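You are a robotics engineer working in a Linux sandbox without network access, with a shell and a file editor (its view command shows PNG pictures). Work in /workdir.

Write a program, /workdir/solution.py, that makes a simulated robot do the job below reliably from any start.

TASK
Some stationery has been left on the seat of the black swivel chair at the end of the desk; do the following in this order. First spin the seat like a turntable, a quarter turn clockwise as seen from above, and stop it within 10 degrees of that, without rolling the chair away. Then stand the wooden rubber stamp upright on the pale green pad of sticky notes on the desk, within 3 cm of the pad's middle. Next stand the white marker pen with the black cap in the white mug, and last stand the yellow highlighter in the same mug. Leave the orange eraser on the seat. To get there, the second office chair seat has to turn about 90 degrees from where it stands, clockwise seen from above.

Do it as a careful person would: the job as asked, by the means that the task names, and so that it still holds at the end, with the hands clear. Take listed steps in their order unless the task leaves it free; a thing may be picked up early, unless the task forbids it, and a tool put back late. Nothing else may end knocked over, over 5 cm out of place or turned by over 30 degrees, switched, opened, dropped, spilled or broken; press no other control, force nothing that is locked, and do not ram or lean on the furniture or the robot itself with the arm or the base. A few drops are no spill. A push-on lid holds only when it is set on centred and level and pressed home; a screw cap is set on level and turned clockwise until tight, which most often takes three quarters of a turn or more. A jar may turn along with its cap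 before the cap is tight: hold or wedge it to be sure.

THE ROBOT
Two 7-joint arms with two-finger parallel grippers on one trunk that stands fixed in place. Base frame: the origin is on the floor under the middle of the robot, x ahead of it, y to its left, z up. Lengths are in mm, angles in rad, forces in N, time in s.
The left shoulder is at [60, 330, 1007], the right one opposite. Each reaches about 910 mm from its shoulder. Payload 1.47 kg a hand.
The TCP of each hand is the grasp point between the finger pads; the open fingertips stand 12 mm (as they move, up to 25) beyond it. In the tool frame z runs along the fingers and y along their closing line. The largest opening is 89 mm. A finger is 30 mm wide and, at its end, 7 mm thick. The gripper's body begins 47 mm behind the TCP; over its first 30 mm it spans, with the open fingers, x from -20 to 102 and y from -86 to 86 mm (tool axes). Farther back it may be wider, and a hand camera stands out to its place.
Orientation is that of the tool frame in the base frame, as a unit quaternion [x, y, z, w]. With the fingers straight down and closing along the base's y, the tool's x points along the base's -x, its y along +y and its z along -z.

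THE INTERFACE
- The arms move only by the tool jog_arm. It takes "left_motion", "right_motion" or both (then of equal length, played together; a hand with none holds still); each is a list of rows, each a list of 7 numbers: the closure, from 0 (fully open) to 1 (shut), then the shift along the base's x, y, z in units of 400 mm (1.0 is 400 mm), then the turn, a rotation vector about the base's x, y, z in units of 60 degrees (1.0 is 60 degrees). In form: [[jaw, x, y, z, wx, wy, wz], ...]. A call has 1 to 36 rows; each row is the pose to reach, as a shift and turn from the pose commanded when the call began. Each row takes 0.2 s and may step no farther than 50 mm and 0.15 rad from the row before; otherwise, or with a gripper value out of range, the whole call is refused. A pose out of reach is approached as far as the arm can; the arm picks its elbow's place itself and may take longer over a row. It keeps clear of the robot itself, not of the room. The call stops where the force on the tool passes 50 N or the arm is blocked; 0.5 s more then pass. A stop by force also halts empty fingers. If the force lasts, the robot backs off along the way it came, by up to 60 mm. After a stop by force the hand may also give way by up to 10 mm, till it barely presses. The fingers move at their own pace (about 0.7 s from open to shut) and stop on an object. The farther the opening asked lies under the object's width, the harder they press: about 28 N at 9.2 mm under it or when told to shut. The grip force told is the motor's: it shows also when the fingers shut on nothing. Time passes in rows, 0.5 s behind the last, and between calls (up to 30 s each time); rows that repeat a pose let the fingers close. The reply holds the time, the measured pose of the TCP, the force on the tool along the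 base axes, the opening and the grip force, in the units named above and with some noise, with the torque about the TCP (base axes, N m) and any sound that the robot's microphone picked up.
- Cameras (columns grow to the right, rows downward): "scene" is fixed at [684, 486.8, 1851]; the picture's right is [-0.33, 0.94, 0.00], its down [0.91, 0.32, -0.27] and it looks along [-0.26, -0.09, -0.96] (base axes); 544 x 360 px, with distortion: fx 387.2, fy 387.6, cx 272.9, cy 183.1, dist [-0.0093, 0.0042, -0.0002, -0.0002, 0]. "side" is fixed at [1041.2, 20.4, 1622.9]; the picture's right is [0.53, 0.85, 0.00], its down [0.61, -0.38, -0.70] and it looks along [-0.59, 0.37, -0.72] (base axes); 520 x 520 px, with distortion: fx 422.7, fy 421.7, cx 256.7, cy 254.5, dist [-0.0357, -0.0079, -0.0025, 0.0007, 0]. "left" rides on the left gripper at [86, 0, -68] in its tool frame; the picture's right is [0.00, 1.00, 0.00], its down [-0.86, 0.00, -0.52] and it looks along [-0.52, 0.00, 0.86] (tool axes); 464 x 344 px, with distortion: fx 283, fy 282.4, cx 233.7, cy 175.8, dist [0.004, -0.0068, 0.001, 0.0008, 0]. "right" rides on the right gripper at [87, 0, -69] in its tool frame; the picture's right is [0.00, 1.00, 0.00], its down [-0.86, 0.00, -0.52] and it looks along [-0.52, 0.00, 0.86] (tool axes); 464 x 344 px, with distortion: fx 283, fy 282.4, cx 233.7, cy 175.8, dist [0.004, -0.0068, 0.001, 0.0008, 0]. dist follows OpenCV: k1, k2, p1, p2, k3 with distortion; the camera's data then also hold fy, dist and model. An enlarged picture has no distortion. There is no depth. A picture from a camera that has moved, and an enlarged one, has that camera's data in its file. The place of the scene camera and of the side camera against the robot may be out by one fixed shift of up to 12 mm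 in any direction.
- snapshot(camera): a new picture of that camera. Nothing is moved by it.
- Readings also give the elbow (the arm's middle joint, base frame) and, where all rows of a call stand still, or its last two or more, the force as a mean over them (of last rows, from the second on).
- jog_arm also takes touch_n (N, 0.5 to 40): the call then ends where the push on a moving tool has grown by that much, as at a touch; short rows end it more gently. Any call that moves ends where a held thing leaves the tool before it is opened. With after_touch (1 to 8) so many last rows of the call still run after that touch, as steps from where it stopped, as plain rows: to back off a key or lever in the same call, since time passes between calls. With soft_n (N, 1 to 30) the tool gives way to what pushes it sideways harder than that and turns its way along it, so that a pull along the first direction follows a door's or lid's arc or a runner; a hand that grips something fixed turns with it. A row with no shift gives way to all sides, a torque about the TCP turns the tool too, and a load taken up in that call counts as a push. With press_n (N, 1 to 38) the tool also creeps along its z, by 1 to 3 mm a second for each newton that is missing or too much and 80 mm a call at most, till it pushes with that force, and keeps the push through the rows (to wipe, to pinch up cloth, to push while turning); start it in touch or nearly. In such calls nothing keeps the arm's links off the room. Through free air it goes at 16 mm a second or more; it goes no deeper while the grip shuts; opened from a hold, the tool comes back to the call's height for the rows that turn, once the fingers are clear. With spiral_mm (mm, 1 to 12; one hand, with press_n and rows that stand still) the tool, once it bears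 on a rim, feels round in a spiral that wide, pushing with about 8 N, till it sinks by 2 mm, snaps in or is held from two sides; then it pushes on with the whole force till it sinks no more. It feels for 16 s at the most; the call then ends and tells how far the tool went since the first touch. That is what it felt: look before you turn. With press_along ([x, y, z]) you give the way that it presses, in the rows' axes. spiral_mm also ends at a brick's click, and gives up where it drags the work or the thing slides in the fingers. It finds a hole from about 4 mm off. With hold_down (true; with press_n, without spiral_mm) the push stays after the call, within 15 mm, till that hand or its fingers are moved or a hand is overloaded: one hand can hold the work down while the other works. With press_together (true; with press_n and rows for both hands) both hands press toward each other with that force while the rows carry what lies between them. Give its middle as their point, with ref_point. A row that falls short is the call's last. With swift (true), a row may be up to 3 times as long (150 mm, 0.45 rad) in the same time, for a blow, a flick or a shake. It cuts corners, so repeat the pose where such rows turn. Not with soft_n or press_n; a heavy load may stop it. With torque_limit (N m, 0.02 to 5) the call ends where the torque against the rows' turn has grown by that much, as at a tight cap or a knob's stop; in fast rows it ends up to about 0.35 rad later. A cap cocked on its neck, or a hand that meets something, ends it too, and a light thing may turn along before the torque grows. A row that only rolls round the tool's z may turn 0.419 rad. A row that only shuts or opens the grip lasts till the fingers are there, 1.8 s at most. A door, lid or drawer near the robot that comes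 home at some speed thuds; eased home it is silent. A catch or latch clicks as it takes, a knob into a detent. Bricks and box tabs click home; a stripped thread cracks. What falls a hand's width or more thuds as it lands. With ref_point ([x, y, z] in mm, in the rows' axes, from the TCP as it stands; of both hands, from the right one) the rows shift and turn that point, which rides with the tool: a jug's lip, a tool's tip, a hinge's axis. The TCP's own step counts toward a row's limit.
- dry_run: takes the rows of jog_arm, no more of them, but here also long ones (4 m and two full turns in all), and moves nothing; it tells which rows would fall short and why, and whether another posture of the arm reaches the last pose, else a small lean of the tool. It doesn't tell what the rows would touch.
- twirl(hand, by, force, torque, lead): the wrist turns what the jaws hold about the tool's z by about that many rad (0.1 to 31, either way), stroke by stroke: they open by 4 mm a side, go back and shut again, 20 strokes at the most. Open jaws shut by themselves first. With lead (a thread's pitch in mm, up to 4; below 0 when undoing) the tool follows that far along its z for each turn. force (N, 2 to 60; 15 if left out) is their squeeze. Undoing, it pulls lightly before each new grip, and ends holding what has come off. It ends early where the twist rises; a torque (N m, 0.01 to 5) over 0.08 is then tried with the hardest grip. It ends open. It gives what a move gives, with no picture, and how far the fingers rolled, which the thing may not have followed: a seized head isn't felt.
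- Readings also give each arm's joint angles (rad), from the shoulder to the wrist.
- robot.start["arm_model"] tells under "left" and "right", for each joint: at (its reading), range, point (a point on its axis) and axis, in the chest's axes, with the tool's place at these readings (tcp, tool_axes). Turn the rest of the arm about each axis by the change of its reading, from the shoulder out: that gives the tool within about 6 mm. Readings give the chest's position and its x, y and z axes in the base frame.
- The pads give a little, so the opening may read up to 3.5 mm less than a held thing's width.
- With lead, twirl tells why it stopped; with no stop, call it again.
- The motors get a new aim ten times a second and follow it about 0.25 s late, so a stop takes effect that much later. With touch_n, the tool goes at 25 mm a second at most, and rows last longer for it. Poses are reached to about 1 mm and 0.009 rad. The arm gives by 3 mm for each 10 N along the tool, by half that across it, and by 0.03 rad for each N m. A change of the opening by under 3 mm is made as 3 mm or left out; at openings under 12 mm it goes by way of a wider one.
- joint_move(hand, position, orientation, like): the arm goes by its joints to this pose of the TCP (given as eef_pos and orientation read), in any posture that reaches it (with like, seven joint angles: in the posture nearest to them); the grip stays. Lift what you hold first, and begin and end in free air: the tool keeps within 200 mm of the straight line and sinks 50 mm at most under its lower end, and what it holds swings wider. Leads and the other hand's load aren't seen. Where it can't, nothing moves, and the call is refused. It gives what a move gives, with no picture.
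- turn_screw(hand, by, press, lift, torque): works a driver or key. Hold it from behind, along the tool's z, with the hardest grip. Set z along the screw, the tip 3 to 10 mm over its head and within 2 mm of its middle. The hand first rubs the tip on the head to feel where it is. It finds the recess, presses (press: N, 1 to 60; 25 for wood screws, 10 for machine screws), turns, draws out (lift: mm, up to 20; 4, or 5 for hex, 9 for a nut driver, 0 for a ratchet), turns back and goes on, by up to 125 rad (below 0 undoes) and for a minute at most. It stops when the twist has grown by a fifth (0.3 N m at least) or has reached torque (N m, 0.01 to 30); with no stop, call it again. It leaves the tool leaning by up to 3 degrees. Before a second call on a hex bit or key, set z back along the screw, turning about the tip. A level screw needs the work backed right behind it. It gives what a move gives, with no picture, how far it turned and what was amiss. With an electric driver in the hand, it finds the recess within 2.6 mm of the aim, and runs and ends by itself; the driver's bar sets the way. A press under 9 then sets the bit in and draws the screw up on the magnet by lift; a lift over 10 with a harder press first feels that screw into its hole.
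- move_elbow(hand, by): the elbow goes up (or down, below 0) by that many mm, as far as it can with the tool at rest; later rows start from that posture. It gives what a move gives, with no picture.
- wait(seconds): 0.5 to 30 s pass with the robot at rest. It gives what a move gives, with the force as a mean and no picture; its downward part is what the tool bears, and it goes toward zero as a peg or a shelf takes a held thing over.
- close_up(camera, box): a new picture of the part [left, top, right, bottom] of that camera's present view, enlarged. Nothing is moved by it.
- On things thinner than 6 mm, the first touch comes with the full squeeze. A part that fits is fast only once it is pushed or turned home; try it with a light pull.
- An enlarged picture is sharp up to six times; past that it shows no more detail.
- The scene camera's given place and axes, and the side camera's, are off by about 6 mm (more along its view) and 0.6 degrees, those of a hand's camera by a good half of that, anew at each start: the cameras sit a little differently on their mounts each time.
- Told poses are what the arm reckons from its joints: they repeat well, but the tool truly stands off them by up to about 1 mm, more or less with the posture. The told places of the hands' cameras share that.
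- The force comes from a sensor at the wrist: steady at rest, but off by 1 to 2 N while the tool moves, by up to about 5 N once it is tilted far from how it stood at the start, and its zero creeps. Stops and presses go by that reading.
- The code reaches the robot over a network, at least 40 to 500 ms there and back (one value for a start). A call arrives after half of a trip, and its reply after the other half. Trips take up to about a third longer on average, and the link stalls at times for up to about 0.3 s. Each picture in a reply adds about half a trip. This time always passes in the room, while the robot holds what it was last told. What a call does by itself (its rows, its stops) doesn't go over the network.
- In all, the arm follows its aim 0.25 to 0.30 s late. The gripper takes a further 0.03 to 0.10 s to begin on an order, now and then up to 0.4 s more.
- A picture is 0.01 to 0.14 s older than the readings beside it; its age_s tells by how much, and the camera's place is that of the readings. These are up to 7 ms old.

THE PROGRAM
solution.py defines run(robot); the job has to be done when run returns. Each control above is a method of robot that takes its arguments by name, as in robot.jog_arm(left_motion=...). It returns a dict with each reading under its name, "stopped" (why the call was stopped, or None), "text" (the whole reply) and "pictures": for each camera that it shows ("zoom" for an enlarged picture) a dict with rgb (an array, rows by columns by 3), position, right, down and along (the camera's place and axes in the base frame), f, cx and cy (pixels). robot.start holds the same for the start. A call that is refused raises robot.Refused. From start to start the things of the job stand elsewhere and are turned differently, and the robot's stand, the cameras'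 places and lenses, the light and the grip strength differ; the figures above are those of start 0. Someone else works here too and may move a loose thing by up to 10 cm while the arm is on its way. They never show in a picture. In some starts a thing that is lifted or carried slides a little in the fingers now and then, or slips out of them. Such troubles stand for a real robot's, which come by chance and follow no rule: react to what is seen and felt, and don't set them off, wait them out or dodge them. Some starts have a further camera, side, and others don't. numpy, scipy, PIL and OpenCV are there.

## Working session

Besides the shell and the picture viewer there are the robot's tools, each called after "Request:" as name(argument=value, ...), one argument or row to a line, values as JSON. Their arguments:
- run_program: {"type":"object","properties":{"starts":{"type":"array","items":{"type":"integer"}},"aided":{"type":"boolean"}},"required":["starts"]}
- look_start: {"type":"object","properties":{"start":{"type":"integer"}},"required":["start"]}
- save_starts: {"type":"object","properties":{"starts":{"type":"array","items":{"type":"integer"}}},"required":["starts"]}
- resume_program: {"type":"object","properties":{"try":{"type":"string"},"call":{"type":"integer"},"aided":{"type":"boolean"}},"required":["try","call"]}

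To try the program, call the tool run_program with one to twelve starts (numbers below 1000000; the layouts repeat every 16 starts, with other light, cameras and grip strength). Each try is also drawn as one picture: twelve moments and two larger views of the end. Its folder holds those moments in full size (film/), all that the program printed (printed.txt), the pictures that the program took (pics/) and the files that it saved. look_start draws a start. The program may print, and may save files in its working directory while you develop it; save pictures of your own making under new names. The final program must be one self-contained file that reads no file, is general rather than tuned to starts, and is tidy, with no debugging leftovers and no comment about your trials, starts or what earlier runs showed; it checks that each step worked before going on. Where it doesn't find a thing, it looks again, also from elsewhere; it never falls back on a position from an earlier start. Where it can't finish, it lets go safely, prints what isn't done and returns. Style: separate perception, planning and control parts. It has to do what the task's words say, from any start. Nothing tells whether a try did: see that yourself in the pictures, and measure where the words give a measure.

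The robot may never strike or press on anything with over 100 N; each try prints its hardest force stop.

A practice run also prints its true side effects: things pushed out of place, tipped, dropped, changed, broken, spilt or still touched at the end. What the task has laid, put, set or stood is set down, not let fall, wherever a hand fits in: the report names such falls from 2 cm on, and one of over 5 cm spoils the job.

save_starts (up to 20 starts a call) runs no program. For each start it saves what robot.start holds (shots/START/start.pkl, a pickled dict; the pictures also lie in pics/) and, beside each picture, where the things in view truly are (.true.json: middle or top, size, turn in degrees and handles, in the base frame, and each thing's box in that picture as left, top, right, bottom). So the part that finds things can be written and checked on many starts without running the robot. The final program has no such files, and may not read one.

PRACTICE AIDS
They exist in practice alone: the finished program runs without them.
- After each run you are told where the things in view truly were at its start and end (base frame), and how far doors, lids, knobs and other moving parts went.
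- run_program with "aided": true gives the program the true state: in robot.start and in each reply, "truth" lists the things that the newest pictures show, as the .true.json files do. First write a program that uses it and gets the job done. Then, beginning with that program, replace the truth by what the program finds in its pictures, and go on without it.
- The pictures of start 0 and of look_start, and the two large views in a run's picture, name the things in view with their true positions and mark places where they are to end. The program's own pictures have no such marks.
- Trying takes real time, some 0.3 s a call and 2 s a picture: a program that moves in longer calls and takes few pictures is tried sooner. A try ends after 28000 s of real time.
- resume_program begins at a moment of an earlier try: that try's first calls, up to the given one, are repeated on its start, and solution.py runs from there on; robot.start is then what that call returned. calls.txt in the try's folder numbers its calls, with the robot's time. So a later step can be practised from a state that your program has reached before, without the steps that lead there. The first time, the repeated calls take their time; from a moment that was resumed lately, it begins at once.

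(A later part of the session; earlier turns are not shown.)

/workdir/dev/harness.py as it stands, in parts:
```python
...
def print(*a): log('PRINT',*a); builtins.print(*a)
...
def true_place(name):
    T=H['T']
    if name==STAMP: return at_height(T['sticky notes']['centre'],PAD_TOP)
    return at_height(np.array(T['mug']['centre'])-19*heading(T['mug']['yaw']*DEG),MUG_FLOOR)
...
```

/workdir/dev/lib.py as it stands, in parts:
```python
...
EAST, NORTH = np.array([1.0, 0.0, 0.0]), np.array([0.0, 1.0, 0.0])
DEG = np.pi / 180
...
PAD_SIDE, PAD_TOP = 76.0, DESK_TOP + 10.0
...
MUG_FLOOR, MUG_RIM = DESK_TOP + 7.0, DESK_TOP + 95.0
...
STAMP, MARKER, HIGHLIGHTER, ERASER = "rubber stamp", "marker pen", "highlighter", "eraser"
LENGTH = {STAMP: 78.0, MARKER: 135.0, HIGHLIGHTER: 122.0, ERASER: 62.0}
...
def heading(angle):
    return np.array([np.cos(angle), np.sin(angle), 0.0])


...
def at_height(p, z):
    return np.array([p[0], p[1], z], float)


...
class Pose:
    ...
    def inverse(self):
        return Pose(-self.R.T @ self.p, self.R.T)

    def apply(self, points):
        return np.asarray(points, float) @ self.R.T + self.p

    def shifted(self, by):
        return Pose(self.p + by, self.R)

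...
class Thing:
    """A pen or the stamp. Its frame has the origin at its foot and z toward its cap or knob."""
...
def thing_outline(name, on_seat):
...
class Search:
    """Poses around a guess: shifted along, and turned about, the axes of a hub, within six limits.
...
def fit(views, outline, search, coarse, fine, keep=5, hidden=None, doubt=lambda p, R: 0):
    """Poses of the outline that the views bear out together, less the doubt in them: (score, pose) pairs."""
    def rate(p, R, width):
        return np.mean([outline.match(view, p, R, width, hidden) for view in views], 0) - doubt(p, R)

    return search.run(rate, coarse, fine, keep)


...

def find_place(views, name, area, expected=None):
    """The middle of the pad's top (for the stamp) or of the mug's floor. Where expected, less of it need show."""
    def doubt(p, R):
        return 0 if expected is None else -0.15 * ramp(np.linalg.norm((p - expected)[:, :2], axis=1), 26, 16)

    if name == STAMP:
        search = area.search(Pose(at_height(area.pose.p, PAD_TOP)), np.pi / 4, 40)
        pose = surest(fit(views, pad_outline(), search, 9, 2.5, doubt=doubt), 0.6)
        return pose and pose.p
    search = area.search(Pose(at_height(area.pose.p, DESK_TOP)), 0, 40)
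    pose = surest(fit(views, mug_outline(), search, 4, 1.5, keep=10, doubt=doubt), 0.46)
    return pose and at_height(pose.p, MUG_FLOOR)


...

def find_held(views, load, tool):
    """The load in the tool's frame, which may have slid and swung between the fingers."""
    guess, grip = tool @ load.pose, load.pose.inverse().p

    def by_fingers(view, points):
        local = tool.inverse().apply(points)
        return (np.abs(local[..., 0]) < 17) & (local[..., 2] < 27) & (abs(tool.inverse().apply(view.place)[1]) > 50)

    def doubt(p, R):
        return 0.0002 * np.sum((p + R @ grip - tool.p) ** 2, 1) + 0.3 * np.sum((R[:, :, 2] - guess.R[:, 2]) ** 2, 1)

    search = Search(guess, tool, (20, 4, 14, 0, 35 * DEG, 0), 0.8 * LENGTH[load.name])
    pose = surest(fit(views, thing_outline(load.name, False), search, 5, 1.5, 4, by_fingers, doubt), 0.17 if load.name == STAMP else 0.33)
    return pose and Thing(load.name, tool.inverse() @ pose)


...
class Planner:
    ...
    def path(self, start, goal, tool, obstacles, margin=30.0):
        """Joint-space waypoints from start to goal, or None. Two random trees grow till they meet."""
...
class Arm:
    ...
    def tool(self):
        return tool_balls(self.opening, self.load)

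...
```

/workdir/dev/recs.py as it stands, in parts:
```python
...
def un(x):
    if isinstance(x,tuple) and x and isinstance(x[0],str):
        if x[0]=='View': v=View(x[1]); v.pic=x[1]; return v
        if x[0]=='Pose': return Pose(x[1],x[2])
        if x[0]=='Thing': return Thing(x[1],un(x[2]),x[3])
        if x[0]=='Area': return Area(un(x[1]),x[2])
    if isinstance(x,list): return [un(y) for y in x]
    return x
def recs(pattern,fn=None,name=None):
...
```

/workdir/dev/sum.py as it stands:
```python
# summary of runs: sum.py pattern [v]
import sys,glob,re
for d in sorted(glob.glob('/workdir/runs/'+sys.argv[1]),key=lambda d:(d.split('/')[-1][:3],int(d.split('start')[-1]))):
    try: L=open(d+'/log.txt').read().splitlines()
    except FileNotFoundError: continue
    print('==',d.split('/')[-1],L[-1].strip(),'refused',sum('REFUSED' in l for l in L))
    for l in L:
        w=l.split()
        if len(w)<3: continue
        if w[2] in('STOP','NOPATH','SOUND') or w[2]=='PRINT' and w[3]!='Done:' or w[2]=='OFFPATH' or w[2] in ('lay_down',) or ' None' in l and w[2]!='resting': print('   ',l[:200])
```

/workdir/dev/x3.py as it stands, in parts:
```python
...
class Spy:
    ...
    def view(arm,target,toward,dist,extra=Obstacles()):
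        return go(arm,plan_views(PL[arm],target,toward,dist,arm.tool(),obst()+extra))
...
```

```bash
cd /workdir; python3 dev/sum.py '029*'; for s in 305 321 337 353 328 344 325; do sed -n '/deliver marker/,/deliver high/p' runs/029_start$s/log.txt | grep -E " way left| way right|grip" | sed -E 's/([0-9]\.[0-9]{2})[0-9]+/\1/g' | cut -c1-130; done
```

```text
== 029_start305 243  426s cpu 61 refused 0
      0    0s    desk  0.00 None
    182  306s PRINT Setback: setting the highlighter down failed 8 times.
    182  306s lay_down left
== 029_start313 170  311s cpu 51 refused 0
    115  212s STOP jog_arm stopped in row 4 (left hand): the held thing left the tool; the commanded pose is now the measured one
    115  212s PRINT Setback: the highlighter slipped out of the fingers.
== 029_start314 158  274s cpu 45 refused 0
      0    0s    desk  0.09 None
== 029_start315 158  279s cpu 43 refused 0
== 029_start316 175  307s cpu 46 refused 0
== 029_start319 158  276s cpu 45 refused 0
      0    0s    desk  0.26 None
== 029_start321 188  392s cpu 55 refused 0
     82  170s STOP jog_arm stopped in row 8 (left hand): the held thing left the tool; the commanded pose is now the measured one
     82  170s PRINT Setback: the marker pen slipped out of the fingers.
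     96  200s STOP jog_arm stopped in row 7 (left hand): the held thing left the tool; the commanded pose is now the measured one
     96  200s PRINT Setback: the marker pen slipped out of the fingers.
== 029_start325 182  373s cpu 54 refused 0
      0    0s    desk  0.04 None
    112  236s STOP jog_arm stopped in row 4 (left hand): the held thing left the tool; the commanded pose is now the measured one
    112  236s PRINT Setback: the highlighter slipped out of the fingers.
== 029_start328 163  304s cpu 44 refused 0
    107  199s    in_mug marker pen 0.48 None truth [570.0, -32.0, 825.0]
== 029_start337 151  286s cpu 41 refused 0
== 029_start344 162  328s cpu 42 refused 0
      0    0s    desk  0.00 None
== 029_start353 152  300s cpu 43 refused 0
 76  141s   way left Grasp(by_foot=True, slant=60, closing=0.31, roll=0.0, opening=42.0) cost 6.4
 80  150s   grip 16.8 [-0.6  0.4  1.8]
 77  157s   way left Grasp(by_foot=True, slant=60, closing=0.31, roll=0.0, opening=42.0) cost 6.4
 81  168s   grip 16.8 [0.4 0.4 0.4]
 91  188s   way left Grasp(by_foot=True, slant=80, closing=0.0, roll=0.0, opening=42.0) cost 2.0
 95  198s   grip 16.8 [0.7 0.2 0.8]
104  215s   way left Grasp(by_foot=True, slant=80, closing=0.0, roll=0.0, opening=42.0) cost 2.0
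108  225s   grip 16.8 [0.3 0.3 0.1]
 76  146s   way left Grasp(by_foot=True, slant=60, closing=0.31, roll=0.0, opening=42.0) cost 6.7
 80  155s   grip 17.3 [1.2 0.1 1.4]
 74  145s   way left Grasp(by_foot=True, slant=60, closing=0.31, roll=0.0, opening=42.0) cost 6.4
 78  155s   grip 16.7 [0.5 0.  0.8]
 74  141s   way left Grasp(by_foot=True, slant=70, closing=-0.31, roll=0.0, opening=42.0) cost 5.8
 78  150s   grip 16.7 [-0.5  0.5  1.7]
 73  150s   way left Grasp(by_foot=True, slant=70, closing=-0.31, roll=0.0, opening=42.0) cost 6.2
 77  161s   grip 16.8 [0.1 0.7 2.1]
 72  149s   way left Grasp(by_foot=False, slant=70, closing=0.0, roll=0.0, opening=42.0) cost 2.6
 76  160s   grip 20.1 [ 0.1 -0.4  0.3]
```

```bash
cd /workdir && sed -n '/deliver high/,/lay_down/p' runs/029_start305/log.txt | sed -E 's/([0-9]\.[0-9]{2})[0-9]+/\1/g' | cut -c1-150 | tail -42; echo; sed -n '/deliver marker/,$p' runs/029_start325/log.txt | grep -vE "resting|chair| at " | sed -E 's/([0-9]\.[0-9]{2})[0-9]+/\1/g' | cut -c1-150; python3 - <<'EOF'
import sys; sys.path.insert(0,'/workdir/dev')
from recs import *
last=None
for r in recs('029_start325'):
    m=r['T'].get('mug'); k=r['T'].get(MARKER)
    cur=(m and m['centre'],k and k['centre'],k and k['tilt'])
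    if cur!=last: print(r['n'],cur)
    last=cur
EOF
```

```text
103  189s deliver highlighter
105  194s   at left [404. 377. 944.] cost 0.8
106  194s    chair  0.57 [ 1.1 -0.1] -0.1deg
106  194s    resting highlighter 0.76 [1.2 2.8 0.5] tilt 0 true 0
106  194s    resting eraser 0.66 [1.9 2.4 3. ] tilt 0 true 0
109  205s   at left [466. 319. 614.] cost 1.8
110  205s    resting highlighter 0.82 [-1.7 -2.5  0.5] tilt 0 true 0
110  205s    resting eraser 0.13 None truth [560.0, 450.0, 472.0]
110  205s   way left Grasp(by_foot=True, slant=80, closing=0.0, roll=0.0, opening=42.0) cost 1.7
110  205s take left highlighter
112  212s    again  0.50 [-1.9 -2.1  0.5] tilt 0 true 0
113  215s   feel False [ 0.2 -0.3  0.2] [ 0.4  0.1 -0.1]
114  216s   grip 16.1 [0.5 0.  0. ]
115  218s stand left
121  227s   at left [ 586. -158. 1022.] cost 1.2
122  230s   at right [ 462. -363. 1104.] cost 0.7
123  230s    place highlighter 0.78 [ 1.4 -2.5]
124  230s    held  0.67 est [ 0.  -5.9  2.6] guess [-0.2  0.6 -2.7] tilt est 79 guess 80 true 80
126  233s    place highlighter 0.73 [ 1.4 -2.4]
127  233s    held  0.68 est [-2.2 -8.3  5.6] guess [-0.6 -5.6  2.7] tilt est 81 guess 80 true 81
130  237s    place highlighter 0.76 [ 1.2 -2.6]
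131  237s    held  0.76 est [-3.3 -9.5  5.4] guess [-4.4 -8.   5.5] tilt est 80 guess 80 true 81
133  240s   at right [ 330. -560. 1248.] cost 0.0
140  250s   at left [ 581. -164. 1014.] cost 29.0
145  258s   at right [ 497.  -16. 1061.] cost 1.7
146  258s    place highlighter 0.75 [-2.8 -3.2]
147  258s    held  0.57 est [-0.3 -3.   2.1] guess [ 9.  -0.5  5.2] tilt est 80 guess 80 true 81
151  266s   at right [ 330. -560. 1248.] cost 0.1
156  275s   at left [ 587. -157. 1017.] cost 1.9
160  283s   at right [ 461. -363. 1104.] cost 0.8
161  283s    place highlighter 0.76 [ 1.  -2.8]
162  283s    held  0.68 est [-1.4 -7.2  3.7] guess [-3.5 -0.9  2.7] tilt est 80 guess 80 true 81
164  286s    place highlighter 0.72 [ 0.7 -2.4]
165  286s    held  0.68 est [-1.8 -8.8  5.5] guess [-0.4 -6.8  3.4] tilt est 80 guess 80 true 81
168  290s    place highlighter 0.77 [ 0.6 -2.6]
169  290s    held  0.76 est [-3.  -9.   4.5] guess [-4.7 -7.7  5.4] tilt est 80 guess 80 true 81
171  292s    place highlighter 0.72 [ 1.  -2.8]
172  292s    held  0.74 est [-3.1 -9.3  6.5] guess [-2.9 -8.6  4.6] tilt est 80 guess 80 true 81
174  296s   at right [ 330. -560. 1248.] cost 0.1
181  305s   at left [ 580. -164. 1013.] cost 29.0
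182  306s PRINT Setback: setting the highlighter down failed 8 times.
182  306s lay_down left

 64  133s deliver marker pen
 72  149s   way left Grasp(by_foot=False, slant=70, closing=0.0, roll=0.0, opening=42.0) cost 2.6
 72  149s take left marker pen
 74  155s    again  0.73 [3.1 1.1 0. ] tilt 0 true 0
 75  159s   feel False [0.3 0.3 0.3] [ 0.  -0.3  0.3]
 76  160s   grip 20.1 [ 0.1 -0.4  0.3]
 77  162s stand left
 86  178s    place marker pen 0.82 [ 0.  -5.1]
 87  178s    held  0.70 est [ 0.3 -5.6  2.6] guess [-1.5  3.1 -0.4] tilt est 84 guess 80 true 83
 89  181s    place marker pen 0.80 [-0.1 -4.6]
 90  181s    held  0.73 est [-0.9 -6.2  3.4] guess [-0.2 -6.   1.6] tilt est 81 guess 80 true 79
 92  193s   feel True [-0.   0.1 32. ] [0.7 0.6 0.2]
 92  193s release left
100  207s    place marker pen 0.86 [ 1.1 -1.4]
100  207s    in_mug marker pen 0.65 [11.2 -6.3 -2.5] tilt 76 true 90
100  207s deliver highlighter
107  224s   way left Grasp(by_foot=False, slant=80, closing=0.0, roll=0.0, opening=42.0) cost 1.9
107  224s take left highlighter
109  230s    again  0.80 [ 3.4 -0.   0.5] tilt 0 true 0
110  234s   feel False [ 0.1  0.2 -0.1] [ 0.2  0.1 -0.1]
111  235s   grip 16.8 [ 0.3 -0.1  0. ]
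112  236s STOP jog_arm stopped in row 4 (left hand): the held thing left the tool; the commanded pose is now the measured one
112  236s PRINT Setback: the highlighter slipped out of the fingers.
121  254s   way left Grasp(by_foot=False, slant=80, closing=0.0, roll=0.0, opening=42.0) cost 1.9
121  254s take left highlighter
123  260s    again  0.80 [4.8 0.7 0.5] tilt 0 true 0
124  264s   feel False [ 0.1 -0.7  0. ] [ 0.2 -0.1 -0.1]
125  265s   grip 16.8 [ 0.2 -0.2  0.1]
126  268s stand left
137  286s    place highlighter 0.83 [ 0.4 -4.5]
138  286s    held  0.68 est [ 2.4  0.8 -4.6] guess [-2.4  3.  -0.6] tilt est 84 guess 80 true 84
140  290s    place highlighter 0.79 [ 0.3 -4.6]
141  290s    held  0.59 est [ 3.3  6.1 -9.6] guess [ 11.2 -11.  -12.1] tilt est 54 guess 80 true 55
150  308s    place highlighter 0.75 [-8.3 -2.1]
151  308s    held  0.74 est [ 10.7  -1.3 -13.5] guess [  7.1  -0.8 -10.1] tilt est 80 guess 80 true 80
153  311s    place highlighter 0.73 [-8.2 -2. ]
154  311s    held  0.67 est [ 14.   -1.4 -19.2] guess [ 10.1  -1.9 -12.9] tilt est 80 guess 80 true 80
156  321s   feel True [ 2.1 -2.2 38.5] [ 2.3 -0.2  0.1]
156  321s release left
167  339s    place highlighter 0.72 [ 1.6 -2.2]
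167  339s    in_mug highlighter 0.63 [ 9.4 -5.8  2.7] tilt 78 true 74
172  348s    place rubber stamp 0.83 [-5.3 -0.8]
175  355s    place marker pen 0.78 [3.2 2.2]
175  355s    in_mug marker pen 0.59 [ 3.   6.4 -0.4] tilt 64 true 121
180  368s PRINT Done: the seat is turned, the stamp stands on the pad and both pens stand in the mug.
180  368s clear_hands
182  373s cpu 54
0 ([569.0, -74.0, 797.0], [384.0, 581.0, 475.0], 0)
28 ([569.0, -74.0, 797.0], [632.0, 565.0, 475.0], 0)
86 ([569.0, -74.0, 797.0], [566.0, -71.0, 974.0], 83)
87 ([569.0, -74.0, 797.0], [565.0, -71.0, 974.0], 83)
89 ([569.0, -74.0, 797.0], [566.0, -65.0, 930.0], 79)
100 ([569.0, -74.0, 797.0], [565.0, -63.0, 825.0], 90)
140 ([569.0, -74.0, 797.0], [555.0, -51.0, 818.0], 120)
167 ([563.0, -72.0, 797.0], [557.0, -46.0, 818.0], 121)
```

```bash
cd /workdir && cat > dev/t30.py <<'EOF'
import sys; sys.path.insert(0,'dev')
from recs import *
import lib
def true_place(T,name):
    if name==STAMP: return at_height(T['sticky notes']['centre'],PAD_TOP)
    return at_height(np.array(T['mug']['centre'])-19*heading(T['mug']['yaw']*DEG),MUG_FLOOR)
def held(views, load, tool, ylim, anchor):
    if anchor:
        load=replace(load,pose=load.pose.shifted(-NORTH*(load.pose.p-load.axis*(load.pose.p@load.axis))[1]))
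    guess, grip = tool @ load.pose, load.pose.inverse().p
    def by_fingers(view, points):
        local = tool.inverse().apply(points)
        return (np.abs(local[..., 0]) < 17) & (local[..., 2] < 27) & (abs(tool.inverse().apply(view.place)[1]) > 50)
    def doubt(p, R):
        return 0.0002 * np.sum((p + R @ grip - tool.p) ** 2, 1) + 0.3 * np.sum((R[:, :, 2] - guess.R[:, 2]) ** 2, 1)
    search = Search(guess, tool, (20, ylim, 14, 0, 35 * DEG, 0), 0.8 * LENGTH[load.name])
    sc,pose=fit(views, thing_outline(load.name, False), search, 5, 1.5, 4, by_fingers, doubt)[0]
    return sc,Thing(load.name,pose)
V={'as run':None,'y4a':(4,1),'y2a':(2,1),'y0a':(0,1)}; out={}
for pat in sys.argv[1:]:
  place=None
  for r in recs(pat):
    if r['fn']=='find_place' and r['result'] is not None: place=np.array(r['result'])-true_place(r['T'],r['name'])
    if r['fn']=='find_held' and r['result'] is not None:
        a=un(r['args']); tr=np.array(r['T'][r['name']]['centre'])
        for k,v in V.items():
            sc,t=(r['score'],Thing(r['name'],a[2]@un(r['result']).pose)) if v is None else held(a[0],a[1],a[2],*v)
            e=t.middle-tr
            out.setdefault((r['name'][:3],k),[]).append([sc,np.linalg.norm((e-place)[:2]),np.linalg.norm(e[:2]),e[2]])
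for k in sorted(out):
    v=np.array(out[k]); print(k,len(v),'score min %.2f med %.2f'%(v[:,0].min(),np.median(v[:,0])),'rel',np.percentile(v[:,1],[50,90,100]),'abs',np.percentile(v[:,2],[50,90,100]),'z',np.percentile(v[:,3],[0,10,50,90,100]))
EOF
export OMP_NUM_THREADS=1 OPENBLAS_NUM_THREADS=1; (timeout 560 python3 dev/t30.py '025*' '028*' > /tmp/s1 2>&1 & timeout 560 python3 dev/t30.py '029*' '026*' > /tmp/s2 2>&1; wait); cat /tmp/s1 /tmp/s2
echo marker after release; for f in runs/02[0-9]*/log.txt; do sed -n '/deliver marker/,/deliver high/p' $f | grep "in_mug marker" | tail -1 | awk '{t=$NF; if(t>90)t=180-t; print t}'; done | sort -n | uniq -c | tr '\n' ';'
echo; echo swings; grep -H "held" runs/02[0-9]*/log.txt | awk '{e=$(NF-4); g=$(NF-2); if ((e-g)^2>100) print}' | cut -c1-140
```

```text
('hig', 'as run') 30 score min 0.43 med 0.64 rel [ 5.3  9.2 16. ] abs [4.8 7.2 8.9] z [-13.1  -8.4  -4.4   3.    8. ]
('hig', 'y0a') 30 score min 0.43 med 0.62 rel [ 3.   8.7 14.8] abs [3.3 5.4 6.3] z [-11.9  -8.7  -2.7   3.5   8.2]
('hig', 'y2a') 30 score min 0.43 med 0.64 rel [ 4.   7.2 16.8] abs [3.1 5.8 6.4] z [-13.7  -7.3  -3.4   4.1   8.3]
('hig', 'y4a') 30 score min 0.43 med 0.64 rel [ 5.4  7.9 19.5] abs [4.4 6.6 8. ] z [-16.   -7.4  -4.1   4.1   8. ]
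('mar', 'as run') 31 score min 0.54 med 0.69 rel [ 5.9  9.6 14.3] abs [3.9 8.2 9.8] z [-9.2 -5.6  1.6  5.8  8.1]
('mar', 'y0a') 31 score min 0.55 med 0.69 rel [ 2.8 11.4 15. ] abs [1.7 5.  6.9] z [-8.5 -6.4  0.9  5.3  5.6]
('mar', 'y2a') 31 score min 0.54 med 0.69 rel [ 3.5 10.4 14.5] abs [2.2 5.7 6.8] z [-7.9 -6.1  0.9  5.7  6.9]
('mar', 'y4a') 31 score min 0.54 med 0.69 rel [ 5.2  8.5 14.3] abs [3.  6.6 8.8] z [-7.5 -5.1  1.8  5.8  7.8]
('rub', 'as run') 34 score min 0.23 med 0.37 rel [ 3.7 13.7 16.1] abs [3.6 8.2 8.9] z [-7.2 -6.  -1.8  2.5  3.4]
('rub', 'y0a') 34 score min 0.20 med 0.35 rel [ 6.  15.7 21.6] abs [ 2.7  5.8 13.3] z [-9.3 -7.1 -2.5  1.6  3.5]
('rub', 'y2a') 34 score min 0.23 med 0.36 rel [ 4.9 14.7 19. ] abs [3.  5.6 8.9] z [-10.   -6.6  -2.3   1.4   3.4]
('rub', 'y4a') 34 score min 0.23 med 0.36 rel [ 4.2 14.7 17.9] abs [ 3.4  7.9 11.4] z [-10.   -6.6  -2.1   2.5   3.5]
('hig', 'as run') 39 score min 0.55 med 0.63 rel [ 6.4 11.9 22.2] abs [ 5.5  9.5 14.1] z [-19.2  -8.8  -1.    4.8   6.5]
('hig', 'y0a') 39 score min 0.50 med 0.60 rel [ 3.5  8.4 12. ] abs [2.5 4.1 4.7] z [-8.9 -7.1  0.6  2.6  4.1]
('hig', 'y2a') 39 score min 0.52 med 0.63 rel [ 4.   9.6 11.8] abs [2.5 5.3 5.9] z [-9.4 -7.4  0.6  3.4  4.2]
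('hig', 'y4a') 39 score min 0.53 med 0.63 rel [ 5.2 10.1 12.4] abs [4.1 6.5 8.2] z [-9.5 -7.4 -0.2  3.8  5.2]
('mar', 'as run') 30 score min 0.49 med 0.66 rel [ 4.5 14.3 16.7] abs [ 3.5  8.1 10. ] z [-11.2  -6.8   1.9   3.9   6.8]
('mar', 'y0a') 30 score min 0.49 med 0.67 rel [ 4.  10.9 14.2] abs [3.  3.7 3.9] z [-7.4 -6.6  0.4  3.4  4.8]
('mar', 'y2a') 30 score min 0.50 med 0.66 rel [ 3.9 12.4 14. ] abs [2.8 4.  4.7] z [-8.5 -6.4  0.5  3.   4.3]
('mar', 'y4a') 30 score min 0.49 med 0.66 rel [ 4.3 13.2 14.8] abs [3.6 5.7 6.2] z [-10.1  -6.5   1.5   4.5   4.8]
('rub', 'as run') 34 score min 0.29 med 0.37 rel [ 5.2 15.3 18.1] abs [2.5 4.3 6.9] z [-11.4  -9.7  -3.9  -0.7   3.5]
('rub', 'y0a') 34 score min 0.24 med 0.34 rel [ 4.7 12.6 17.6] abs [2.6 7.1 9.8] z [-11.4  -7.9  -2.9   0.2   1.6]
('rub', 'y2a') 34 score min 0.27 med 0.35 rel [ 5.5 12.8 16.8] abs [2.7 6.4 8.8] z [-11.2  -7.8  -3.3  -0.8   3.5]
('rub', 'y4a') 34 score min 0.27 med 0.37 rel [ 5.6 12.8 16.9] abs [2.7 5.4 6.5] z [-11.3  -8.1  -4.   -0.7   2.7]
marker after release
      1 71;      3 72;      7 73;     11 74;      8 75;      7 76;      4 77;      2 79;      1 83;      1 88;      4 90;
swings
runs/020_start107/log.txt: 73  117s    held  0.25 est [ 0.6 -9.7  3. ] guess [-1.2 -5.5  1.8] tilt est 13 guess 0 true 8
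runs/028_start324/log.txt: 58  112s    held  0.23 est [ 0.7 -2.9 -7.2] guess [ 2.9 -0.8 -0.9] tilt est 13 guess 0 true 5
runs/029_start325/log.txt:141  290s    held  0.59 est [ 3.3  6.1 -9.6] guess [ 11.2 -11.  -12.1] tilt est 54 guess 80 true 55
```

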